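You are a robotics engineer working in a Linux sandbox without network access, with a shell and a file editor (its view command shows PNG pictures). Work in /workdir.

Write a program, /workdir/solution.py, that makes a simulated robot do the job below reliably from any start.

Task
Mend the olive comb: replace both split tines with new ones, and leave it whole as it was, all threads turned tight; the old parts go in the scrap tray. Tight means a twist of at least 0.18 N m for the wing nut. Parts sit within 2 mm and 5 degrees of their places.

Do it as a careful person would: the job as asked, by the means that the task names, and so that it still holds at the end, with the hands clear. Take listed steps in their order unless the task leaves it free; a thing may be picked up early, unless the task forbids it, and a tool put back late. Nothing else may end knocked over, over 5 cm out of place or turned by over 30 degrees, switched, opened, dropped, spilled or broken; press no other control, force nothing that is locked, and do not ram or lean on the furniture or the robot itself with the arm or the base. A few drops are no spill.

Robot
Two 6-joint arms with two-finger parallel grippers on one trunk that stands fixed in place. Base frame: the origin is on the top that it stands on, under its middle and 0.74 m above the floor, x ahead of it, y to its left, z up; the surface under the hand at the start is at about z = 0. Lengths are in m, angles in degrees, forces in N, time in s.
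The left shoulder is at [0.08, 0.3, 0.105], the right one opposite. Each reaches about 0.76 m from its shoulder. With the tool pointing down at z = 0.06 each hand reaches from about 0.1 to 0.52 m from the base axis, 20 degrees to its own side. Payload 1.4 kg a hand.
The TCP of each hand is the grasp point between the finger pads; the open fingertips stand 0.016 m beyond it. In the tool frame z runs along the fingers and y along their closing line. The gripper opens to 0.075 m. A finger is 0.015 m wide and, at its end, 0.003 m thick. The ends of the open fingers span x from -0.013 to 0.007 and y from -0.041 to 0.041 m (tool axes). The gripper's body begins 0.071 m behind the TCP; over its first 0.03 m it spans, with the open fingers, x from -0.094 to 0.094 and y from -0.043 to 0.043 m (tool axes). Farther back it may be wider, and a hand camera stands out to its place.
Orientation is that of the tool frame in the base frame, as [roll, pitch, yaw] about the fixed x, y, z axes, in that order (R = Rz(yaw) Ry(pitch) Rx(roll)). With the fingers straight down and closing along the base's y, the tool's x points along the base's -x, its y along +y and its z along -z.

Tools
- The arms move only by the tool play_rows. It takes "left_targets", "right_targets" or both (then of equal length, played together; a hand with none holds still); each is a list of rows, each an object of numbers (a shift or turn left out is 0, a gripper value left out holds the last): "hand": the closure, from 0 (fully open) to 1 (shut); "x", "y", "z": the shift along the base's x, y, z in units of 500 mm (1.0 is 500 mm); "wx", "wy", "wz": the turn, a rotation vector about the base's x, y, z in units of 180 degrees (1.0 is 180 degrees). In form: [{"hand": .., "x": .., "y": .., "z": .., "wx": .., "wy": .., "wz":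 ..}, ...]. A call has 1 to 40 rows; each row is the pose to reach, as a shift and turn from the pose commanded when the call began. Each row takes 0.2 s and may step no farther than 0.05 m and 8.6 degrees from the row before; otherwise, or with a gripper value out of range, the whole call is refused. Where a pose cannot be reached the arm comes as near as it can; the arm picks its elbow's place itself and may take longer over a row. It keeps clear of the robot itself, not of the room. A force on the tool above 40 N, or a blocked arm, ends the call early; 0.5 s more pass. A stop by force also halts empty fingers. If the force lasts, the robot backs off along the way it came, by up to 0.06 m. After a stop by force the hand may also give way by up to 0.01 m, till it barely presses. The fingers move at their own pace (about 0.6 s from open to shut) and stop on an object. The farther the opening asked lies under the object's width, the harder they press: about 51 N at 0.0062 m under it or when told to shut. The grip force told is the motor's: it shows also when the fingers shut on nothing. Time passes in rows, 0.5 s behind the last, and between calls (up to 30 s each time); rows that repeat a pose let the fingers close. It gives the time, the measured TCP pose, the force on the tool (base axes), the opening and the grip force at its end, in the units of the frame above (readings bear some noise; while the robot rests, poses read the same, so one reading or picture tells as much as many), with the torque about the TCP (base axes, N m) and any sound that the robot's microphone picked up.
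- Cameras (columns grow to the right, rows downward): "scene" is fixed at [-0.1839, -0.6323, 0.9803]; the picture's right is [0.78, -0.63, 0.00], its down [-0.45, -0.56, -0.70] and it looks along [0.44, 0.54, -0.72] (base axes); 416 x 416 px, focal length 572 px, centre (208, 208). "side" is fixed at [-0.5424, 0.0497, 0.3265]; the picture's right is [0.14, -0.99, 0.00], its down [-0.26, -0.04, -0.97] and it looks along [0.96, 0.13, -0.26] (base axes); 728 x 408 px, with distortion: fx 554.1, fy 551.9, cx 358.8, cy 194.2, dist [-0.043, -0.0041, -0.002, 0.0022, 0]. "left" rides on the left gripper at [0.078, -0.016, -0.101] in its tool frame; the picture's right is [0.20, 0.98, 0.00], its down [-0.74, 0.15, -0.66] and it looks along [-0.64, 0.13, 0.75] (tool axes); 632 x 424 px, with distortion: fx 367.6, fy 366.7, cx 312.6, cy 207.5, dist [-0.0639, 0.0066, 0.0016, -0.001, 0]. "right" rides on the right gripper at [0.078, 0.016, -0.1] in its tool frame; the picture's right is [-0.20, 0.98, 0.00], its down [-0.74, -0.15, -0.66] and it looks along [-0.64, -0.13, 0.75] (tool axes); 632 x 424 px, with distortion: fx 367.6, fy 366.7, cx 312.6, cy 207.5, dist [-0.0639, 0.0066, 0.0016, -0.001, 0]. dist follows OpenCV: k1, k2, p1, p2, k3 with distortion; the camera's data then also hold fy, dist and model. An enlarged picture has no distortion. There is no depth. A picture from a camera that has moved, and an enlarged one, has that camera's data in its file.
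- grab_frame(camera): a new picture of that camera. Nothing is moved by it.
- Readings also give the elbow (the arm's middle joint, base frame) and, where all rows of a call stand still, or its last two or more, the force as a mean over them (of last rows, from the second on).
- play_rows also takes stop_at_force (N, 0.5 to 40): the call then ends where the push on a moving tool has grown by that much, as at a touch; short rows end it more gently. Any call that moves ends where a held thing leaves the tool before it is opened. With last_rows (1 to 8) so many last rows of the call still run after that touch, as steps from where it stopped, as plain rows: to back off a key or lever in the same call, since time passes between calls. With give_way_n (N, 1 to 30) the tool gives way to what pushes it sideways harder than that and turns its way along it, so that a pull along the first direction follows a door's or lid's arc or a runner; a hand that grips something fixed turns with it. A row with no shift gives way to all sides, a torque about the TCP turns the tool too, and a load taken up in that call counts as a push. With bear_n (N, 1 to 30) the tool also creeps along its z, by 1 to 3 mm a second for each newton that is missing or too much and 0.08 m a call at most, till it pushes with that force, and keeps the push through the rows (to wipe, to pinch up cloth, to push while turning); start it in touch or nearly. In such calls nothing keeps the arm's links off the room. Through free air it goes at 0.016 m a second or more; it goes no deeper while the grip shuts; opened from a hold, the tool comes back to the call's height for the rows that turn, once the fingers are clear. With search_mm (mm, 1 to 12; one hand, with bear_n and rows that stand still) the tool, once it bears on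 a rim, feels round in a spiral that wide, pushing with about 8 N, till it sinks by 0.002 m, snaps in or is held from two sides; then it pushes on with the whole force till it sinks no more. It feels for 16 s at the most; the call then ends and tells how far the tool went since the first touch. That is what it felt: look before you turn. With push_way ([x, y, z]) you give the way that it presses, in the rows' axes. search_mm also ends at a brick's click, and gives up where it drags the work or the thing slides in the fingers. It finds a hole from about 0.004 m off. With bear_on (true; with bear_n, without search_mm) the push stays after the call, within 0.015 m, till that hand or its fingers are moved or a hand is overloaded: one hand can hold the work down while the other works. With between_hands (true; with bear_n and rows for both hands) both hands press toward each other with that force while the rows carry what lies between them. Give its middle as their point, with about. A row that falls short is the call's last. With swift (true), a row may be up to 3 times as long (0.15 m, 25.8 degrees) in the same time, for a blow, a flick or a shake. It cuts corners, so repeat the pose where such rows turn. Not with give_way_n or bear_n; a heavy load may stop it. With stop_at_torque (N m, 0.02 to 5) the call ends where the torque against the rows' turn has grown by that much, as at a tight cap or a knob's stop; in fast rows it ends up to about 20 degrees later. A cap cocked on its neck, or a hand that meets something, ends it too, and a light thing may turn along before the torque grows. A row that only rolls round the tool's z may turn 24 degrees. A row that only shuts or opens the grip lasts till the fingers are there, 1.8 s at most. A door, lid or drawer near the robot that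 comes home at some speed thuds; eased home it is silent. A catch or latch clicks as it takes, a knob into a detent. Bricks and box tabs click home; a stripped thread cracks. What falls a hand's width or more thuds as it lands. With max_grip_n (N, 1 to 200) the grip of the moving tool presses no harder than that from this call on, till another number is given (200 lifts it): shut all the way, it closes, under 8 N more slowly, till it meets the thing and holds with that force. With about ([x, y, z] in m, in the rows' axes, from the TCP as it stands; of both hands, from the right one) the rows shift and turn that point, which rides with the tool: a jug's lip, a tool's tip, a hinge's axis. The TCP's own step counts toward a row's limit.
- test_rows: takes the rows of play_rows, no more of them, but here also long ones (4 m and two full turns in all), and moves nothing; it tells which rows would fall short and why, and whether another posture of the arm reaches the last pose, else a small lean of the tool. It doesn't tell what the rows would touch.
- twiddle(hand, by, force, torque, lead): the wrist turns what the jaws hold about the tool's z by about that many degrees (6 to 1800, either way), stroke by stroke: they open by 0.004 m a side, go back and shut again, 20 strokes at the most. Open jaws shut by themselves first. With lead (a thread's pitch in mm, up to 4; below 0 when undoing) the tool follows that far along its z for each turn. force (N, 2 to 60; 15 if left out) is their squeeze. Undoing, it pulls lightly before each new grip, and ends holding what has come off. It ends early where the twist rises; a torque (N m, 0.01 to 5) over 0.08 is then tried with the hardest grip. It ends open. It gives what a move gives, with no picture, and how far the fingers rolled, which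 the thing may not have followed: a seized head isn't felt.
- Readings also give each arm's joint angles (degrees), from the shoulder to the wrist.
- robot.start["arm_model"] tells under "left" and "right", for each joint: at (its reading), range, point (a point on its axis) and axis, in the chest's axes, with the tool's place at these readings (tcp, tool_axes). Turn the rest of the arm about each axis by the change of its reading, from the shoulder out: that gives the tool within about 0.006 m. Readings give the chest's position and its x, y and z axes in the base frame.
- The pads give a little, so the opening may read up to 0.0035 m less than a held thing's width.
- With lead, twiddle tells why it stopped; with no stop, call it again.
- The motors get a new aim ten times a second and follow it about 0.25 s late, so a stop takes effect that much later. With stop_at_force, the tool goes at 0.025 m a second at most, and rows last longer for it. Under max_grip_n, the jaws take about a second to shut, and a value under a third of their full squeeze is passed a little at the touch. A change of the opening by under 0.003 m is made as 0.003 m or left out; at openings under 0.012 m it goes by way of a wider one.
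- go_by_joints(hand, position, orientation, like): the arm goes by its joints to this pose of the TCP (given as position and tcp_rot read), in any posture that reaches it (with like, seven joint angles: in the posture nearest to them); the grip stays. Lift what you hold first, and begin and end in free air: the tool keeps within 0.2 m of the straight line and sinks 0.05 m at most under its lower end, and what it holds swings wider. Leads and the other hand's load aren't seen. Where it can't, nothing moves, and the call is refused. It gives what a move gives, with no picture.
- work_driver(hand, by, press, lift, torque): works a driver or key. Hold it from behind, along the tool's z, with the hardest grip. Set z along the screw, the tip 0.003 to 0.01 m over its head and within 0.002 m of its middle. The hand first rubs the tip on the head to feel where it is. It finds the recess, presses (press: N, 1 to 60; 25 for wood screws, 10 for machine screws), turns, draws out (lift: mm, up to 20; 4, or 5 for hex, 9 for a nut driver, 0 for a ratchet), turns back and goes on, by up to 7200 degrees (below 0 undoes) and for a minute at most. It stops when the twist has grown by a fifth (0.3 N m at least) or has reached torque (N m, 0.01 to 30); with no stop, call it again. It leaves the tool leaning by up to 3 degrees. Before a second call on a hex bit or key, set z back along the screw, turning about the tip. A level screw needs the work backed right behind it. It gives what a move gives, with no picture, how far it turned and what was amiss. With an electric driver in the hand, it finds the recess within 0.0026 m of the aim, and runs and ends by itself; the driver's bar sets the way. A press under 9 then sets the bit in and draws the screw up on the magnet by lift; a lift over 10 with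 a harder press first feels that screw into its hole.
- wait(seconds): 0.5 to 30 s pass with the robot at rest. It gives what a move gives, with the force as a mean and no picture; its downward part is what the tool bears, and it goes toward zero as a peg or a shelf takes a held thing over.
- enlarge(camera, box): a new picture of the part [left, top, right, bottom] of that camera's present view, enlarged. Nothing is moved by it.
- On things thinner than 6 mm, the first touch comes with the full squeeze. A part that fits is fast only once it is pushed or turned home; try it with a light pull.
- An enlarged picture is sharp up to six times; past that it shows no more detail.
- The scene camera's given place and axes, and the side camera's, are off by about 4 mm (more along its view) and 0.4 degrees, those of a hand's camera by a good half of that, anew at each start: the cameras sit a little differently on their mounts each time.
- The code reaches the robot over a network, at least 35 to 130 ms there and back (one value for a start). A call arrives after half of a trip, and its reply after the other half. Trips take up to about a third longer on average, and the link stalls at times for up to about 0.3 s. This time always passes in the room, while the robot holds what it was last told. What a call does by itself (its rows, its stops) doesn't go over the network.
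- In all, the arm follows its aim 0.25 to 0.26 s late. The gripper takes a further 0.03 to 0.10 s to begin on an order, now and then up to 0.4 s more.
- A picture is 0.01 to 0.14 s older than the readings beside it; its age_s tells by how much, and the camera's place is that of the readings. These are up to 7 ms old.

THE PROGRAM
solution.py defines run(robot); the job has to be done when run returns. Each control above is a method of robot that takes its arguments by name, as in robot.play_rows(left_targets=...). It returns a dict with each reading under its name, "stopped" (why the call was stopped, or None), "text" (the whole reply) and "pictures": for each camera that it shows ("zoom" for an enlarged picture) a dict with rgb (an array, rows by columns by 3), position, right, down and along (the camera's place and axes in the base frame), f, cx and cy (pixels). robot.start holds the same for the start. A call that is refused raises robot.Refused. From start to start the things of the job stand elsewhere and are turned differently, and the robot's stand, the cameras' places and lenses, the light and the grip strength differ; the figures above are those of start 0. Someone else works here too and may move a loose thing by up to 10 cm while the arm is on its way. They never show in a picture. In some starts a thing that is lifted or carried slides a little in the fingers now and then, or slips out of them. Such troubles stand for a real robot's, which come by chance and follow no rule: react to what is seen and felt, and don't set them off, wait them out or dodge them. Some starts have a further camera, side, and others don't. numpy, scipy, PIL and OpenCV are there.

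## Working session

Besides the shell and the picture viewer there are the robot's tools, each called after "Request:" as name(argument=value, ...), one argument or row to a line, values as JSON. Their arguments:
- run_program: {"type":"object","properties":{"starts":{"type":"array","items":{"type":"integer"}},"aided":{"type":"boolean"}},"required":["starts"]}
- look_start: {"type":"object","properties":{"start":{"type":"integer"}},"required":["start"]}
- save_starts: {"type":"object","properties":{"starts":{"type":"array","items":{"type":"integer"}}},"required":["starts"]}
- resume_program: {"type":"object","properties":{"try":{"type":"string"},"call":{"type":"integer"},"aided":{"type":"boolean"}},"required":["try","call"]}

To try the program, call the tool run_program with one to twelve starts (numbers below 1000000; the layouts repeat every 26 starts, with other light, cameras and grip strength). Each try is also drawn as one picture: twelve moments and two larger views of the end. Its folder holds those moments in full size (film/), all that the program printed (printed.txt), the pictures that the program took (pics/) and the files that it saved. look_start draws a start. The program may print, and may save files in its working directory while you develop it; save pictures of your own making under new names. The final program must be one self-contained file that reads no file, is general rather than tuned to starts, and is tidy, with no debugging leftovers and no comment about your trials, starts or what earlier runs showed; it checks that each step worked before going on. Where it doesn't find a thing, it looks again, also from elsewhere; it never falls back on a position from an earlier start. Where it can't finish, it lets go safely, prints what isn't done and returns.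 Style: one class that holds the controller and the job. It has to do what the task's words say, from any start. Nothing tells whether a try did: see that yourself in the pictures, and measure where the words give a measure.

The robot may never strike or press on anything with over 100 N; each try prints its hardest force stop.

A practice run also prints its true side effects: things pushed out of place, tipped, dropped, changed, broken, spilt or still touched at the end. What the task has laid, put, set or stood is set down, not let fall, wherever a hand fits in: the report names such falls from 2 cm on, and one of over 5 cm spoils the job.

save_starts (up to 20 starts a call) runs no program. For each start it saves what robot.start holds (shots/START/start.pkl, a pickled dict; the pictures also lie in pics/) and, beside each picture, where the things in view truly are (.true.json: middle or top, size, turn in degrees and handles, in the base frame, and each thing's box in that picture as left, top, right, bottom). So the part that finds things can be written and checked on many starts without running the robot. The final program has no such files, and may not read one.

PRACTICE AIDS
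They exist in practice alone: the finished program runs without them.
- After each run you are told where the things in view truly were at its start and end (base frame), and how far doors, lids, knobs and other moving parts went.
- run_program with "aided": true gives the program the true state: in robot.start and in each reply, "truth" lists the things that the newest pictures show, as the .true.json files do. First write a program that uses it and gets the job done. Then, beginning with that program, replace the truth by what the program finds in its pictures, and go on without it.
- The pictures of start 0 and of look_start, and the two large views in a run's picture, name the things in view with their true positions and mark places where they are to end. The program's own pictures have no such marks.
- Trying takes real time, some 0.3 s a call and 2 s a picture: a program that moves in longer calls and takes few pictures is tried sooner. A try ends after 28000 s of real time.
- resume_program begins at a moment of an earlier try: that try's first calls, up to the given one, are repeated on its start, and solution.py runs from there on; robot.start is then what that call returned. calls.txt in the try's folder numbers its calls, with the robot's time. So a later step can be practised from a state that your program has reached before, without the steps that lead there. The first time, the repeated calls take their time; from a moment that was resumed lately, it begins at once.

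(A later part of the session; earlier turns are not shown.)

```bash
cd /workdir && wc -l src/*.py && cat src/a_geom.py src/b_shapes.py
```

```text
   253 src/a_geom.py
   203 src/b_shapes.py
   292 src/c_vision.py
   327 src/d_robot.py
   285 src/e_sight.py
   653 src/f_job.py
  2013 total
"""Mend the olive comb: nuts off, keeper bar off, swap the split tines, bar on, nuts tight.

Lengths are in millimetres and angles in degrees; poses are 4 x 4 matrices, and most helpers
take whole arrays of them. Things are found by matching solid models to the pictures, and every
motion is planned against those models.
"""
from functools import lru_cache
from types import SimpleNamespace as Record

import cv2
import numpy as np
from numpy.linalg import inv, norm
from scipy.optimize import least_squares
from scipy.sparse.csgraph import dijkstra
from scipy.spatial import Delaunay
from scipy.spatial.transform import Rotation

# ---------------------------------------------------------------------------------- geometry

RAD = np.pi / 180
EYE = np.eye(4)


def move(x=0.0, y=0.0, z=0.0):
    shift = np.stack(np.broadcast_arrays(x, y, z), -1)
    pose = np.tile(EYE, shift.shape[:-1] + (1, 1))
    pose[..., :3, 3] = shift
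    return pose


def spin(axis, angle):
    i, j = {"x": (1, 2), "y": (2, 0), "z": (0, 1)}[axis]
    pose = np.tile(EYE, np.shape(angle) + (1, 1))
    pose[..., i, i] = pose[..., j, j] = np.cos(np.radians(angle))
    pose[..., j, i] = np.sin(np.radians(angle))
    pose[..., i, j] = -pose[..., j, i]
    return pose


def planar(x, y, yaw):
    return move(x, y) @ spin("z", yaw)


def from_vector(vector):
    """The pose with this shift and rotation vector."""
    vector = np.asarray(vector, float)
    pose = move(*vector[..., :3].T)
    pose[..., :3, :3] = Rotation.from_rotvec(vector[..., 3:] * RAD).as_matrix()
    return pose


def to_vector(pose):
    turn = Rotation.from_matrix(pose[..., :3, :3]).as_rotvec() / RAD
    return np.concatenate([pose[..., :3, 3], turn], -1)


def difference(start, end):
    """Shift and rotation vector, in base axes, from one pose to another."""
    vector = to_vector(end @ inv(start))
    vector[..., :3] = end[..., :3, 3] - start[..., :3, 3]
    return vector


def eased(steps):
    """Shares of a way that is so many steps long, with half a step at either end."""
    count = max(int(np.ceil(steps)), 1)
    return np.minimum((np.arange(count + 1) + 0.5) / count, 1)


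def line(start, end, step=20.0, turn=7.0):
    """Poses along the straight way to end, at most so far apart."""
    way = difference(start, end)
    parts = from_vector(eased(max(norm(way[:3]) / step, norm(way[3:]) / turn))[:, None] * way)
    parts[:, :3, :3] = parts[:, :3, :3] @ start[:3, :3]
    parts[:, :3, 3] += start[:3, 3]
    return parts


def is_near(start, end, shift, turn):
    way = difference(start, end)
    return norm(way[:3]) < shift and norm(way[3:]) < turn


def apply(pose, points):
    """Points (rows) taken through one pose or through each of many."""
    points = np.asarray(points, float)
    shift = pose[..., :3, 3] if points.ndim == 1 else pose[..., None, :3, 3]
    return points @ np.swapaxes(pose[..., :3, :3], -1, -2) + shift


def wrap(angle, period=360):
    return (angle + period / 2) % period - period / 2


def yaw_of(pose):
    return np.arctan2(pose[..., 1, 0], pose[..., 0, 0]) / RAD


def lean_of(pose):
    return np.arccos(np.clip(pose[..., 2, 2], -1, 1)) / RAD


def flatten(pose):
    return planar(pose[0, 3], pose[1, 3], yaw_of(pose))


def grid(*axes):
    """Every combination of the values given, as one flat array for each."""
    return [values.ravel().astype(float) for values in np.meshgrid(*axes, indexing="ij")]


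def shortest_path(lengths, linked):
    """Nodes on a way from node 0 to node 1, testing only the links that it would use."""
    for _ in range(70):
        totals, before = dijkstra(lengths, indices=0, return_predecessors=True)
        if not np.isfinite(totals[1]):
            break
        path = [1]
        while path[0]:
            path.insert(0, before[path[0]])
        blocked = [(i, j) for i, j in zip(path, path[1:]) if not linked(i, j)]
        if not blocked:
            short = [0]
            while short[-1] != 1:
                short.append(next(j for j in path[::-1] if linked(short[-1], j)))
            return short
        for i, j in blocked:
            lengths[i, j] = lengths[j, i] = np.inf
    return None


def spread(shift, turn, frame=EYE):
    """Covariance of a small motion with these deviations along and about a frame's axes."""
    axes = frame[:3, :3]
    lever = np.cross(np.eye(3), frame[:3, 3]) @ axes * RAD
    carry = np.block([[axes, lever], [np.zeros((3, 3)), axes]])
    deviation = np.r_[np.broadcast_to(shift, 3), np.broadcast_to(turn, 3)]
    return carry @ np.diag(deviation ** 2.0) @ carry.T


# -------------------------------------------------------------------------------------- arms

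SIDES = {"left": 1, "right": -1}
LOWEST = np.array([-146, -86, 8, -86.5, -84, -116])
HIGHEST = np.array([146, 115, 172, 86.5, 84, 116])
UPPER_ARM, FOREARM, FOREARM_BEND = 264, np.hypot(245, 60), np.arctan2(60, 245)
WRIST_TO_TOOL = move(166.3, 0, -44) @ spin("y", 90)
DOWNWARD = spin("x", 180)
WIDEST = 75
LAG = 0.3  # a joint comes to rest so far short of its command
STIFFNESS = np.array([1.4, 1.4, 1.4, 0.175, 0.175, 0.12])  # N m for a degree
NIP = move(1, 0, 10)  # the point between the fingertips at which parts are held


def link_frames(hand, joints):
    """Frames of the six links and of the tool."""
    q = np.moveaxis(np.asarray(joints, float), -1, 0)
    steps = [move(20) @ spin("y", q[1]), move(z=UPPER_ARM) @ spin("y", q[2] - 90),
             move(245, 0, 60) @ spin("y", q[3]), move(74) @ spin("z", q[4]), spin("x", q[5]),
             WRIST_TO_TOOL]
    frames = [move(60, 300 * SIDES[hand], 105) @ spin("z", q[0])]
    for step in steps:
        frames.append(frames[-1] @ step)
    return frames


def tool_pose(hand, joints):
    return link_frames(hand, joints)[-1]


def joints_for(hand, poses):
    """Joint angles for tool poses; the elbow is straight where a pose is too far."""
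    wrist = poses @ inv(WRIST_TO_TOOL)
    x, y, z = np.moveaxis(wrist[..., :3, 3] - [60, 300 * SIDES[hand], 105], -1, 0)
    swing = np.arctan2(y, x) / RAD
    axes = spin("z", -swing) @ wrist
    pitch = np.arctan2(-axes[..., 2, 0], axes[..., 0, 0])
    out, up = np.hypot(x, y) - 20 - 74 * np.cos(pitch), z + 74 * np.sin(pitch)
    cosine = (out ** 2 + up ** 2 - UPPER_ARM ** 2 - FOREARM ** 2) / (2 * UPPER_ARM * FOREARM)
    bend = np.arccos(np.clip(cosine, -1, 1))
    shoulder = np.arctan2(out, up) - np.arctan2(FOREARM * np.sin(bend),
                                                UPPER_ARM + FOREARM * np.cos(bend))
    elbow = bend + FOREARM_BEND
    return np.stack([swing, shoulder / RAD, elbow / RAD,
                     wrap((pitch - shoulder - elbow) / RAD + 90),
                     np.arcsin(np.clip(axes[..., 1, 0], -1, 1)) / RAD,
                     np.arctan2(-axes[..., 1, 2], axes[..., 1, 1]) / RAD], -1)


def strain(hand, joints):
    """How far the joints' commands must lead for the tool to press down with one newton."""
    nudged = tool_pose(hand, joints[..., None, :] + 0.01 * np.eye(7, 6)) @ NIP
    return (nudged[..., 6:, 2, 3] - nudged[..., :6, 2, 3]) / (10 * RAD) / STIFFNESS


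def grip_pose(height, tilt):
    """The tool holding an upright part at this height, with the camera's side lowered by tilt."""
    return move(z=height) @ spin("y", tilt) @ DOWNWARD @ inv(NIP)


def joint_room(joints):
    """Degrees left to the nearest joint limit or to a stretched elbow."""
    room = np.minimum(joints - LOWEST, HIGHEST - joints).min(-1)
    return np.minimum(room, joints[..., 2] - 28)


def joint_distance(a, b):
    """Rough length of the hand's way between two postures."""
    return norm((a - b) * [6, 6, 5, 3.5, 3, 1.5], axis=-1)


def joint_line(a, b, step):
    steps = max(joint_distance(a, b), 3 * np.abs(b - a)[3:].sum(), 3 * abs((b - a)[1:4].sum()))
    return a + eased(steps / step)[:, None] * (b - a)


def beads(start, end, radius, count):
    return np.c_[np.linspace(start, end, count), np.full(count, radius)]


# Spheres (x, y, z, radius) that cover each link, in its own frame.
LINK_SPHERES = [
    beads((0, 0, -70), (20, 0, 0), 48, 3),
    beads((0, 0, 45), (0, 0, 220), 37, 6),
    np.vstack([[(0, 0, 0, 50), (20, 0, 55, 50)], beads((70, 0, 60), (205, 0, 60), 36, 5)]),
    np.array([(0, 0, 0, 45), (45, 0, 35, 38)]),
    np.array([(0, 0, 60, 45), (0, 0, 0, 38)]),
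    beads((26, 0, 0), (60, 0, 0), 37, 2),
]
# Sections of a finger in the tool frame: z, back x, front x, inner and outer distance from the pad.
FINGER_SECTIONS = np.array([
    (-45.7, -53.2, 6.9, 2.8, 21.6), (-13.3, -30.3, 7.0, 0.9, 8.0), (-3.3, -21.1, 6.6, 0.25, 6.2),
    (13.7, -5.6, 6.6, 0.0, 3.2), (15.3, -3.4, 6.7, 0.0, 2.6)])


@lru_cache
def hand_spheres(hand, opening):
    """Points on the fingers and spheres on their slides, the palm and the camera."""
    finger = []
    for z in np.linspace(-45.7, 15.3, 15):
        back, front, inner, outer = (np.interp(z, FINGER_SECTIONS[:, 0], FINGER_SECTIONS[:, k])
                                     for k in range(1, 5))
        finger += [(x, outer, z, 0) for x in np.linspace(back, front, int(front - back) // 8 + 2)]
        finger += [(x, y, z, 0) for x in (back, front) for y in (inner, (inner + outer) / 2)]
    finger += [(x, y, -58 if x < -62 else -53, 6) for x in range(-88, 3, 10) for y in (8, 20)]
    finger = np.array(finger) + [0, opening / 2, 0, 0]
    palm = np.stack(grid(np.linspace(-82, -4, 6), np.linspace(-33, 33, 5), [-79], [12]), -1)
    side = -SIDES[hand]
    camera = np.vstack([beads((0, 8 * side, -122), (66, 16 * side, -122), 9, 6),
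                        [(87, 18 * side, -111, 26)]])
    return np.vstack([finger, finger * [1, -1, 1, 1], palm, camera])


# ------------------------------------------------------------------------------------ shapes

TABLE, WOOD, GREEN, ORANGE, WHITE, BRASS, STEEL, HOLE, BROWN, FINGER, HIDDEN = range(11)
# Each material's log(red / green) and log(blue / green), less those of the table.
TINTS = np.array([(0, 0), (0.17, -0.36), (-0.75, -0.35), (0.62, -1.2), (-0.05, -0.02),
                  (0.15, -0.85), (-0.1, 0.12), (0, 0), (0.32, -0.2), (-0.03, 0.08), (0, 0)])

TINE_PLACES = (-60, -36, -12, 12, 36, 60)  # along the comb, from the middle of its head
STUD_PLACES = (-105, 105)
SPARE_PLACES = (-25, 25)
TINE_SEAT, BAR_SEAT, NUT_SEAT, STUD_TOP = 12, 30, 41.7, 51  # heights over the table
THREAD_END = 49.5  # the height at which a nut leaves its thread
SPARE_SEAT, TRAY_FLOOR = 8, 4
PEG, TINE_LENGTH, PITCH = 14, 92, 1.25
LYING = move(z=6.3) @ spin("y", 94.5) @ move(z=-46)  # a tine on the table
FAR = 30  # gaps wider than this are not told apart


def loft(lower, upper, material):
    """The convex solid between two like polygons, as face planes and edges."""
    lower, upper = np.asarray(lower, float), np.asarray(upper, float)
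    n = len(lower)
    i, j = np.arange(n), (np.arange(n) + 1) % n
    corners = np.vstack([lower, upper])
    middle = corners.mean(0)
    caps = [np.cross(end[n // 3] - end[0], end[-(n // 3)] - end[0]) for end in (lower, upper)]
    normals = np.vstack([np.cross(upper[j] - lower, upper - lower[j]), *caps])
    on_face = np.vstack([(lower + upper + lower[j] + upper[j]) / 4, lower[0], upper[0]])
    normals *= (np.sign(((on_face - middle) * normals).sum(1)) / norm(normals, axis=1))[:, None]
    return Record(normals=normals, levels=(normals * on_face).sum(1), material=material,
                  starts=np.vstack([corners, lower]), ends=np.vstack([lower[j], upper[j], upper]),
                  faces=(np.r_[i, i, i], np.r_[i * 0 + n, i * 0 + n + 1, (i - 1) % n]),
                  middle=middle, radius=norm(corners - middle, axis=1).max())


def rectangle(x0, x1, y0, y1, z):
    return np.array([(x0, y0, z), (x1, y0, z), (x1, y1, z), (x0, y1, z)], float)


def cuboid(half_x, half_y, z0, z1, material):
    return loft(*(rectangle(-half_x, half_x, -half_y, half_y, z) for z in (z0, z1)), material)


def lathe(profile, material, pose=EYE):
    """Solids of revolution about a pose's z, from pairs of radius and height."""
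    angles = np.arange(32) * np.pi / 16
    rings = [apply(pose, np.c_[1.003 * r * np.cos(angles), 1.003 * r * np.sin(angles),
                               np.full(32, z)]) for r, z in profile]
    return [loft(rings[k], rings[k + 1], material) for k in range(len(rings) - 1)
            if profile[k + 1][1] > profile[k][1]]


def holes(radius, top, places):
    return [lathe([(radius, top - 1), (radius, top + 0.02)], HOLE, move(x))[0] for x in places]


def finger_solids(opening):
    solids = []
    for side in (-1, 1):
        cuts = [rectangle(back, front, side * (opening / 2 + inner), side * (opening / 2 + outer), z)
                for z, back, front, inner, outer in FINGER_SECTIONS]
        solids += [loft(a, b, FINGER) for a, b in zip(cuts, cuts[1:])]
    return solids


def hand_cover(opening):
    """Solids a little larger than what a hand's camera sees of its own gripper."""
    solids = [loft(*(rectangle(-100, 14, -65, 65, z) for z in (-100, -60)), HIDDEN)]
    for side in (-1, 1):
        inner, pad = side * (opening / 2 - 1), side * opening / 2
        solids.append(loft(rectangle(-8, 8, inner, pad + 4.5 * side, 17),
                           rectangle(-85, 9, inner, pad + 26 * side, -62), HIDDEN))
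    return solids


def border(half_x, half_y):
    along = np.linspace(-0.9, 0.9, 7)
    sides = [np.c_[along * half_x, np.full(7, half_y)], np.c_[np.full(7, half_x), along * half_y]]
    return np.vstack(sides + [-side for side in sides])


def probes(inside, outside, material, weight, pose):
    """Rows of a point, a material and how much it counts for or against a thing to see it there."""
    return np.vstack([np.c_[apply(pose, np.c_[points, np.zeros(len(points))]),
                            np.full((len(points), 2), (material, share * weight / len(points)))]
                      for points, share in ((inside, 1), (outside, -1))])


def patch(half_x, half_y, around, material, weight, pose):
    inside = np.stack(grid(np.linspace(-0.9, 0.9, 7), np.linspace(-0.8, 0.8, 4)), -1)
    return probes(inside * [half_x, half_y], border(half_x + around, half_y + around),
                  material, weight, pose)


def box_spheres(boxes):
    """Spheres that fill rounded boxes."""
    spheres = []
    for box in boxes:
        axes = [np.linspace(mid - half, mid + half, int(np.ceil(half / 5)) + 1)
                for mid, half in zip(box[:3], box[3:6])]
        spheres.append(np.stack(grid(*axes, [box[6]]), -1))
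    return np.vstack(spheres)


def make_shapes():
    """For each kind of thing: solids to see it by, boxes to keep clear of, probes to find it by.

    A box is a row of its middle, its half sizes and a radius that swells and rounds it.
    """
    along = move(z=13.3) @ spin("y", 90)
    body = [cuboid(122, 24, 0, 26, WOOD), *holes(4.3, 26, TINE_PLACES),
            *lathe([(12.3, 122), (12.3, 135)], BRASS, along),
            *lathe([(10.5, 135), (10.5, 147), (12, 175), (12, 230), (8, 238)], WOOD, along)]
    for x in STUD_PLACES:
        body += lathe([(4, 26), (4, 50), (3.3, STUD_TOP)], STEEL, move(x))
    bar = [cuboid(119.9, 16.9, 0.1, 11.7, GREEN), *holes(6.8, 11.7, TINE_PLACES),
           *holes(4.6, 11.7, STUD_PLACES)]
    tine = [(3, 0), (4, 2), (4, PEG), (8.5, PEG), (8.5, 18), (6, 18), (6, 46.6), (2.83, 89.4),
            (1.55, TINE_LENGTH)]
    tine_boxes = [(0, 0, 27, 0, 0, 21, 6), (0, 0, 16, 6.5, 6.5, 0, 2), (0, 0, 56, 0, 0, 10, 5.2),
                  (0, 0, 73, 0, 0, 8, 4), (0, 0, 85, 0, 0, 4, 3)]
    wing = np.array([(6, 0), (19.5, 13.2), (19.7, 17), (19, 21.2), (12.7, 21.9), (6, 9.9)])
    nut = lathe([(8.7, 0), (7.5, 12.1)], BRASS) + holes(4.25, 12.1, [0])
    nut += [loft(*(np.c_[side * wing[:, 0], np.full(6, y), wing[:, 1]] for y in (-2.4, 2.4)), BRASS)
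            for side in (-1, 1)]
    rim = [(0, side * 78, 14, 64, 1, 13, 1) for side in (-1, 1)]
    rim += [(side * 63, 0, 14, 1, 79, 13, 1) for side in (-1, 1)]
    board = loft(rectangle(-210, 210, -97, -94, 1), rectangle(-210, 210, 52, 55, 264), WHITE)
    steps = [(0, -86 + 0.567 * z, z, 200, 0, 0, 12) for z in range(8, 265, 12)]
    upright = move(z=52) @ spin("y", 90)
    table = {
        "body": (body, [(0, 0, 13, 122, 24, 13, 0), (174, 0, 13, 52, 0, 0, 12.5)]
                 + [(x, 0, 36, 0, 0, 11, 4) for x in STUD_PLACES],
                 np.vstack([patch(122, 24, 16, WOOD, 0.6, move(z=18)),
                            patch(50, 8, 16, WOOD, 1, move(187, 0, 15))])),
        "bar": (bar, [(0, 0, 6, 120, 17, 6, 0)], patch(120, 17, 12, GREEN, 2, move(z=11))),
        "tine": (lathe(tine, ORANGE), tine_boxes, patch(34, 2, 11, ORANGE, 0.4, upright)),
        "split": (lathe(tine, WHITE), tine_boxes, patch(34, 2, 11, WHITE, 0.2, upright)),
        "nut": (nut, [(0, 0, 6, 3, 3, 0.5, 5.5), (0, 0, 15, 17.5, 0, 4.5, 2.4)],
                patch(15, 3, 13, BRASS, 0.2, move(z=12))),
        "block": ([cuboid(50, 22, 0, 22, BROWN), *holes(4.3, 22, SPARE_PLACES)],
                  [(0, 0, 11, 50, 22, 11, 0)], patch(50, 22, 16, BROWN, 0.6, move(z=18))),
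        "tray": ([cuboid(64.5, 79.5, 27, 28, STEEL)], rim + [(0, 0, 2, 64, 79, 2, 0)],
                 probes(border(63, 78), np.vstack([border(30, 45), border(92, 107)]),
                        STEEL, 1, move(z=27))),
        "leaflet": ([board], steps + [(0, 30, 50, 210, 67, 50, 0), (0, 78, 130, 210, 19, 130, 0)],
                    patch(210, 151, 18, WHITE, 1, move(0, -22, 132) @ spin("x", 60.5))),
    }
    return {kind: Record(solids=solids, boxes=np.array(boxes, float), probes=points,
                         spheres=None if kind == "leaflet" else box_spheres(boxes))
            for kind, (solids, boxes, points) in table.items()}


SHAPES = make_shapes()
POLE = np.vstack([beads((0, 0, 5), (0, 0, 45), 64, 2), beads((0, 0, 90), (-380, 0, 900), 42, 22)])
FIXTURES = np.array([(0, 0, 20, 0, 0, 25, 60), (-20, 0, 140, 20, 0, 60, 32),
                     (-120, 0, 380, 70, 0, 180, 32),
                     (60, 300, 0, 40, 104, 4, 0), (60, -300, 0, 40, 104, 4, 0)], float)
LOAD_SPACE = np.array([(0, 0, 55, 125, 20, 55, 0)])  # holds all that the comb or the block carries
OWN_BOXES = [np.array([(8, 0, -50, 8, 0, 50, 46)]), np.array([(0, 0, 132, 0, 0, 132, 36)])]


def near_boxes(spheres, boxes):
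    """Which spheres come within FAR of the space that the boxes span."""
    extent = boxes[:, 3:6] + boxes[:, 6:]
    low, high = (boxes[:, :3] - extent).min(0), (boxes[:, :3] + extent).max(0)
    near = np.ones(len(spheres), bool)
    for axis in range(3):
        near &= (np.abs(spheres[:, axis] - (low + high)[axis] / 2) - spheres[:, 3]
                 < (high - low)[axis] / 2 + FAR)
    return near


def moved(pose, spheres):
    """Spheres taken through a pose; columns after the third are kept."""
    return np.c_[apply(pose, spheres[:, :3]), spheres[:, 3:]]


def lower_gaps(least, spheres, boxes):
    """Lower each set's least gap to that from the boxes; a sphere's fifth column names its set."""
    spheres = spheres[near_boxes(spheres, boxes)]
    beyond = [np.abs(spheres[:, axis, None] - boxes[:, axis]) - boxes[:, 3 + axis] for axis in range(3)]
    outside = np.sqrt(sum(np.maximum(part, 0) ** 2 for part in beyond))
    gaps = outside + np.minimum(np.maximum.reduce(beyond), 0) - boxes[:, 6]
    np.minimum.at(least, spheres[:, 4].astype(int), gaps.min(1) - spheres[:, 3])


def own_gaps(hand, joints):
    """For each posture, the hand's least distance from the base and the upper part of its arm."""
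    frames, least = link_frames(hand, joints), np.full(len(joints), float(FAR))
    body = hand_spheres(hand, 20)
    body = body[body[:, 3] > 2]
    for frame, boxes in zip(frames, OWN_BOXES):
        lower_gaps(least, numbered(apply(inv(frame) @ frames[-1], body[:, :3]), body[:, 3]), boxes)
    return least


def numbered(points, radii):
    """Sets of spheres as rows of middle, radius and the number of the set."""
    count, each = points.shape[:2]
    return np.c_[points.reshape(-1, 3), np.tile(radii, count), np.repeat(np.arange(count), each)]
```

```bash
cd /workdir && cat src/d_robot.py
```

```text
# --------------------------------------------------------------------------------- the robot

NUTS = ("first nut", "second nut")
SPARES = ("first spare", "second spare")
NUT_NIP, NUT_OPENING, NUT_LIFT = 9, 23, 27
HOLD_DOWN = 20  # N on a nut that is being tightened, so that the comb does not turn with it
DIRECTIONS = np.arange(-180, 180, 6.0)
# For each kind of part: the turns that leave it looking the same, the ways to hold it, the
# opening to come with, and the width at which the fingers then shut on it.
HANDLING = {
    "tine": Record(turns=spin("z", np.arange(0, 360, 15.0)), opening=20, widths=(5, 13.5),
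                   grips=[grip_pose(*grip) for grip in (
                       (66, 10), (66, 20), (66, 0), (64, 30), (66, -15), (58, 40), (43, 40),
                       (52, 50), (43, 50), (43, 60), (43, -52))]),
    "split": Record(turns=spin("z", np.arange(0, 360, 15.0)), opening=20, widths=(5, 13.5),
                    grips=[grip_pose(*grip) for grip in (
                        (60, 52), (43, 50), (62, 40), (64, 28), (66, 12), (43, 70), (43, 90))]),
    "nut": Record(turns=spin("z", np.array([0, 180])), opening=NUT_OPENING, widths=(13.5, 18),
                  grips=[grip_pose(NUT_NIP, tilt) for tilt in (0, 8, 15, 22, 30)]),
    "bar": Record(turns=spin("z", np.array([0, 180])), opening=48, widths=(30, 36),
                  grips=[grip_pose(7, tilt) for tilt in (0, 8, 15, -10, -20)]),
}


class CombMender:
    """Keeps a model of the things on the table, and mends the comb with it.

    A thing's place is given in the frame of its parent: another thing, a hand, or None for the
    table. Its place is None while it has not been found. Steps raise RuntimeError when they fail.
    """

    def __init__(self, robot):
        self.robot, self.state = robot, robot.start
        self.lenses, self.whites = dict(robot.start["pictures"]), {}
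        self.rng = np.random.default_rng(0)
        self.arms = {}
        for hand in SIDES:
            mount = inv(self.reading(hand)) @ camera_pose(self.lenses[hand])
            self.arms[hand] = Record(offsets=np.zeros(6), given_mount=mount, mount=mount,
                                     aim=self.reading(hand), aim_known=False, lead=np.zeros(6),
                                     calibrated=False, parked=False)
        self.room = np.vstack([self.arm_spheres(hand) for hand in SIDES])
        parts = [("leaflet", "leaflet", None, None), ("comb", "body", None, None),
                 ("block", "block", None, None), ("tray", "tray", None, None),
                 ("bar", "bar", "comb", move(z=BAR_SEAT))]
        parts += [(name, "nut", "comb", move(x, 0, NUT_SEAT)) for name, x in zip(NUTS, STUD_PLACES)]
        parts += [(name, "tine", "block", move(x, 0, SPARE_SEAT))
                  for name, x in zip(SPARES, SPARE_PLACES)]
        parts += [(f"tine {number}", "tine", "comb", move(x, 0, TINE_SEAT))
                  for number, x in enumerate(TINE_PLACES, 1)]
        self.things = {name: Record(kind=kind, parent=parent, place=place, seats={parent: place},
                                    rest=LYING if kind == "tine" else EYE)
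                       for name, kind, parent, place in parts}
        self.orange, self.split, self.lost = {}, {}, {}
        self.home, self.leaflet_doubt = None, 20

    # ---- the model

    def reading(self, hand):
        pose = move(*np.array(self.state[hand + "_position"]) * 1000)
        pose[:3, :3] = Rotation.from_euler("xyz", self.state[hand + "_tcp_rot"], True).as_matrix()
        return pose

    def joints(self, hand):
        return joints_for(hand, self.reading(hand)) + self.arms[hand].offsets

    def opening(self, hand):
        return self.state[hand + "_gripper_width"] * 1000

    def pose(self, name):
        """Where a thing or a hand's tool is."""
        if name is None:
            return EYE
        if name in SIDES:
            return tool_pose(name, self.joints(name))
        return self.pose(self.things[name].parent) @ self.things[name].place

    def level(self, name):
        """A standing thing's pose without the small lean and height that the arm's errors lend it."""
        root = self.things[self.root(name)]
        return flatten(root.place @ inv(root.rest)) @ root.rest @ inv(root.place) @ self.pose(name)

    def attach(self, name, parent, pose):
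        self.things[name].parent, self.things[name].place = parent, inv(self.pose(parent)) @ pose

    def children(self, name):
        return [child for child, thing in self.things.items() if thing.parent == name]

    def family(self, name):
        return [name] + [part for child in self.children(name) for part in self.family(child)]

    def root(self, name):
        parent = None if name in SIDES else self.things[name].parent
        return name if parent is None else self.root(parent)

    def shape(self, name):
        return SHAPES[self.things[name].kind]

    def known(self):
        """The things that stand somewhere known and are not in a hand."""
        return [name for name in self.things if self.root(name) not in SIDES
                and self.things[self.root(name)].place is not None]

    def corners(self, name):
        points = np.vstack([solid.starts for solid in self.shape(name).solids])
        return apply(self.pose(name), points)

    def spheres(self, hand, joints, opening, loaded=True):
        """Middles and radii of spheres on the arm, with the hand and its load last."""
        last = [hand_spheres(hand, round(opening))]
        for name in self.children(hand) if loaded else ():
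            last.append(moved(self.things[name].place, self.shape(name).spheres))
        groups = LINK_SPHERES + [np.vstack(last)]
        points = [apply(frame, group[:, :3])
                  for frame, group in zip(link_frames(hand, joints), groups)]
        return np.concatenate(points, -2), np.concatenate([group[:, 3] for group in groups])

    def arm_spheres(self, hand):
        return np.column_stack(self.spheres(hand, self.joints(hand), self.opening(hand), False))

    # ---- planning

    def walls(self):
        """Directions and distances of the nearest walls there may be behind and beside the leaflet."""
        angles = np.array([72, 90, 108, -15, 15, 165, 195])
        ways = spin("z", yaw_of(self.pose("leaflet")) + angles)[:, :3, 0].T
        margins = np.where(np.abs(angles - 90) < 45, 20, 150)
        limits = [(self.room[:, :3] @ ways + self.room[:, 3:]).max(0) + margins]
        for name in set(self.children(None)) & set(self.known()):
            limits.append((self.corners(name) @ ways).max(0) + (25 if name == "leaflet" else 110))
        return ways, np.max(limits, 0)

    def gaps(self, points, radii, skip=()):
        """For each set of spheres, its least distance from the things, the pole and the walls."""
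        known, spheres = self.known(), numbered(points, radii)
        least = np.full(len(points), float(FAR))
        lower_gaps(least, spheres, FIXTURES)
        for root in set(self.children(None)) & set(known):
            origin, local = inv(self.pose(root)), moved(inv(self.pose(root)), spheres)
            local[:, 3] += self.leaflet_doubt if root == "leaflet" else 0
            if self.children(root):
                local = local[near_boxes(local, np.vstack([self.shape(root).boxes, LOAD_SPACE]))]
            for name in set(self.family(root)) - set(skip):
                lower_gaps(least, moved(inv(origin @ self.pose(name)), local), self.shape(name).boxes)
        if "leaflet" in known:
            ways, limits = self.walls()
            large = radii > 8
            room = limits - points[:, large] @ ways - radii[large, None]
            least = np.minimum(least, room.min((1, 2), initial=FAR))
        return least

    def clearance(self, hand, joints, opening, skip=(), loaded=True):
        """For each posture, the arm's least distance from anything."""
        points, radii = self.spheres(hand, joints, opening, loaded)
        base, wrist = len(LINK_SPHERES[0]), sum(map(len, LINK_SPHERES[:4]))
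        least = self.gaps(points[:, base:], radii[base:], skip)
        unknown = {"comb", "block"} - set(self.known())
        heights = points[:, wrist:, 2] - radii[wrist:] - (110 if unknown else -2)
        least = np.min([least, heights.min(1), own_gaps(hand, joints)], 0)
        for other in SIDES:
            if other != hand and self.arms[other].parked:
                boxes = np.insert(self.arm_spheres(other), [3, 3, 3], 0, 1)
                lower_gaps(least, numbered(points[:, radii > 2], radii[radii > 2] + 20),
                           boxes[boxes[:, 6] > 8])
        return least

    def choose(self, hand, poses, costs, lift, opening, shut=None, skip=(), need=1.5, margin=0):
        """Index and cost of the best tool pose that the hand can reach from lift above it."""
        heights = np.linspace(0, lift, int(lift / 30) + 2) if lift else np.zeros(1)
        joints = joints_for(hand, move(z=heights)[:, None] @ poses)
        room = joint_room(joints).min(0)
        costs = np.where(room > 1.5 + margin, costs + 20 / (np.abs(room) + 3), np.inf)
        order, best = np.argsort(costs)[:np.isfinite(costs).sum()], (None, np.inf)
        for rank, chunk in enumerate(np.split(order[:1500], [12, 24, 48, 96, 200, 400, 700, 1100])):
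            if not len(chunk) or costs[chunk[0]] + 1 + rank ** 2 / 3 > best[1]:
                break
            gaps = self.clearance(hand, joints[:, chunk].reshape(-1, 6), opening, skip, False)
            gaps = gaps.reshape(len(heights), -1).min(0)
            totals = np.where(gaps > need, costs[chunk] + 12 / (np.abs(gaps) + 1), np.inf)
            if shut and totals.min() < best[1]:
                totals[self.clearance(hand, joints[0, chunk], shut, skip, False) < need - 1] = np.inf
            if totals.min() < best[1]:
                best = chunk[totals.argmin()], totals.min()
        return best

    def route(self, hand, goal, opening):
        """Postures to pass through on a free way to goal."""
        start = self.joints(hand)
        nodes = ends = np.array([start, goal])
        at_ends = self.clearance(hand, ends, opening)

        def free(joints):
            away = joint_distance(joints[:, None], ends)
            need = np.minimum((at_ends - 1.5 + away * wide / 175).min(1), wide)
            return self.clearance(hand, joints, opening) > need

        @lru_cache(None)
        def linked(i, j):
            return free(joint_line(nodes[i], nodes[j], 10)).all()

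        for count, wide in ((0, 14), (150, 14), (300, 11), (500, 8)):
            linked.cache_clear()
            if count:
                between = start + self.rng.uniform(-0.3, 1.3, (count, 1)).clip(0, 1) * (goal - start)
                size = self.rng.uniform(0.1, 1, (count, 1))
                shifts = size * self.rng.normal([0, 0, 70], [70, 70, 50], (count, 3))
                tries = joints_for(hand, move(*shifts.T) @ tool_pose(hand, between))
                tries += size ** 2 * self.rng.normal(0, [8, 5, 5, 12, 8, 25], (count, 6))
                tries = tries.clip(LOWEST + 3, HIGHEST - 3)
                tries = tries[joint_room(tries) > 2]
                nodes = np.vstack([nodes, tries[free(tries)]])
            path = shortest_path(joint_distance(nodes[:, None], nodes) ** 1.6 + 200, linked)
            if path:
                return nodes[path]
        raise RuntimeError(f"no free way for the {hand} arm")

    # ---- moving

    def send(self, hand, aims, openings=None):
        """Command the tool, a row for each pose as the motors would read it."""
        arm = self.arms[hand]
        self.restore_aim(hand)
        openings = np.broadcast_to(np.nan if openings is None else openings, len(aims))
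        for first in range(0, len(aims), 40):
            chunk = aims[first:first + 40]
            steps = difference(arm.aim, chunk) / [500, 500, 500, 180, 180, 180]
            rows = [dict(zip(("x", "y", "z", "wx", "wy", "wz"), step.tolist())) for step in steps]
            for row, opening in zip(rows, openings[first:]):
                if np.isfinite(opening):
                    row["hand"] = float(1 - opening / WIDEST)
            strides = difference(np.concatenate([[arm.aim], chunk[:-1]]), chunk)
            swift = bool(norm(strides[:, :3], axis=1).max() > 48
                         or norm(strides[:, 3:], axis=1).max() > 8.4)
            self.state = self.robot.play_rows(**{hand + "_targets": rows}, swift=swift)
            arm.aim, arm.parked = chunk[-1], False
            if self.state["stopped"] or "out of reach" in self.state["text"]:
                arm.aim, arm.aim_known = self.reading(hand), False
                if self.state["stopped"] or len(aims) > 1:
                    raise RuntimeError(f"the {hand} arm fell short: {self.state['stopped']}")

    def play(self, hand, way, openings=None, press=0.0, trim=0.0):
        """Move through postures, leading each joint by its lag and by what it takes to press."""
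        arm, leads = self.arms[hand], []
        for change in np.diff(way, axis=0, prepend=[self.joints(hand)]):
            arm.lead = np.clip(arm.lead + 2 * change, -LAG, LAG)
            leads.append(arm.lead)
        pressing = np.reshape(press, (-1, 1)) * strain(hand, way)
        self.send(hand, tool_pose(hand, way - arm.offsets + leads + pressing + trim), openings)

    def restore_aim(self, hand):
        """Make the robot's commanded pose known again, by commanding the one it stands in."""
        arm = self.arms[hand]
        if not arm.aim_known:
            arm.aim, arm.aim_known = self.reading(hand), True
            self.state = self.robot.go_by_joints(
                hand=hand, position=list(self.state[hand + "_position"]),
                orientation=list(self.state[hand + "_tcp_rot"]),
                like=list(self.state[hand + "_joint angles"]))

    def back_off(self, hand):
        """Draw the hand away from anything that it may be touching."""
        steps = np.stack(grid([0, -1, 1], [0, -1, 1], [0, 1]), -1)
        shifts = move(*(12 * steps.T / norm(steps, axis=1).clip(1)))
        way = [self.joints(hand)]
        while len(way) < 8:
            tries = joints_for(hand, shifts @ tool_pose(hand, way[-1]))
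            gaps = self.clearance(hand, tries, self.opening(hand))
            if gaps[0] > -3:
                break
            way.append(tries[(gaps + 10 * joint_room(tries).clip(max=0)).argmax()])
        if len(way) > 1:
            self.note("back off", len(way), gaps.max())  # DEV
            self.play(hand, np.array(way[1:]))

    def travel(self, hand, pose, opening=None):
        self.back_off(hand)
        nodes = self.route(hand, joints_for(hand, pose), max(opening or 0, self.opening(hand)))
        way = [joint_line(a, b, 55) for a, b in zip(nodes, nodes[1:])]
        self.play(hand, np.vstack(way), opening)

    def slide(self, hand, pose, step=20, trim=0.0):
        self.play(hand, joints_for(hand, line(self.pose(hand), pose, step)), trim=trim)

    def grip(self, hand, opening):
        self.send(hand, self.arms[hand].aim[None], opening)

    def nudge(self, hand, pose):
        """Shift the command by what the joints lack to reach pose."""
        arm, goal = self.arms[hand], joints_for(hand, pose)
        command = joints_for(hand, arm.aim) + arm.offsets + goal - self.joints(hand)
        self.send(hand, tool_pose(hand, command.clip(goal - 1.2, goal + 1.2) - arm.offsets)[None])

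    def settle(self, hand, pose, tolerance):
        for _ in range(4):
            if is_near(self.pose(hand), pose, tolerance, 1):
                break
            self.nudge(hand, pose)

    def rise(self, hand):
        """Draw the hand straight up, clear of the things on the table, as far as it reaches."""
        poses = move(z=np.arange(0, 135 - self.pose(hand)[2, 3], 8)) @ self.pose(hand)
        reached = np.cumprod(joint_room(joints_for(hand, poses)) > -2).sum()
        if reached > 1:
            self.slide(hand, poses[reached - 1], 12)

    def park(self, hand, swing=None):
        """Fold the arm up, away from the work or else turned outward by about swing."""
        swings, reaches = grid(np.arange(-60, 91, 10), [215, 250, 285, 320])
        poses = (move(60, 300 * SIDES[hand]) @ spin("z", swings * SIDES[hand]) @ move(reaches)
                 @ spin("z", 180) @ grip_pose(165, 15))
        costs = np.abs(swings - (30 if swing is None else swing)) / 20 + reaches / 50
        for name in {"comb", "block", "tray"} & set(self.known()) if swing is None else ():
            costs += 25 * np.exp(-norm(poses[:, :2, 3] - self.pose(name)[:2, 3], axis=1) / 150)
        index, _ = self.choose(hand, poses, costs, 0, WIDEST, need=5)
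        if index is not None and not is_near(self.pose(hand), poses[index], 20, 10):
            self.travel(hand, poses[index])
        self.arms[hand].parked = True

    def take_up(self, hand):
        """Get the other arm out of the way and this one ready for fine work."""
        for other in SIDES:
            if other != hand and not self.arms[other].parked:
                self.park(other)
        if not self.arms[hand].calibrated:
            self.calibrate(hand)
```

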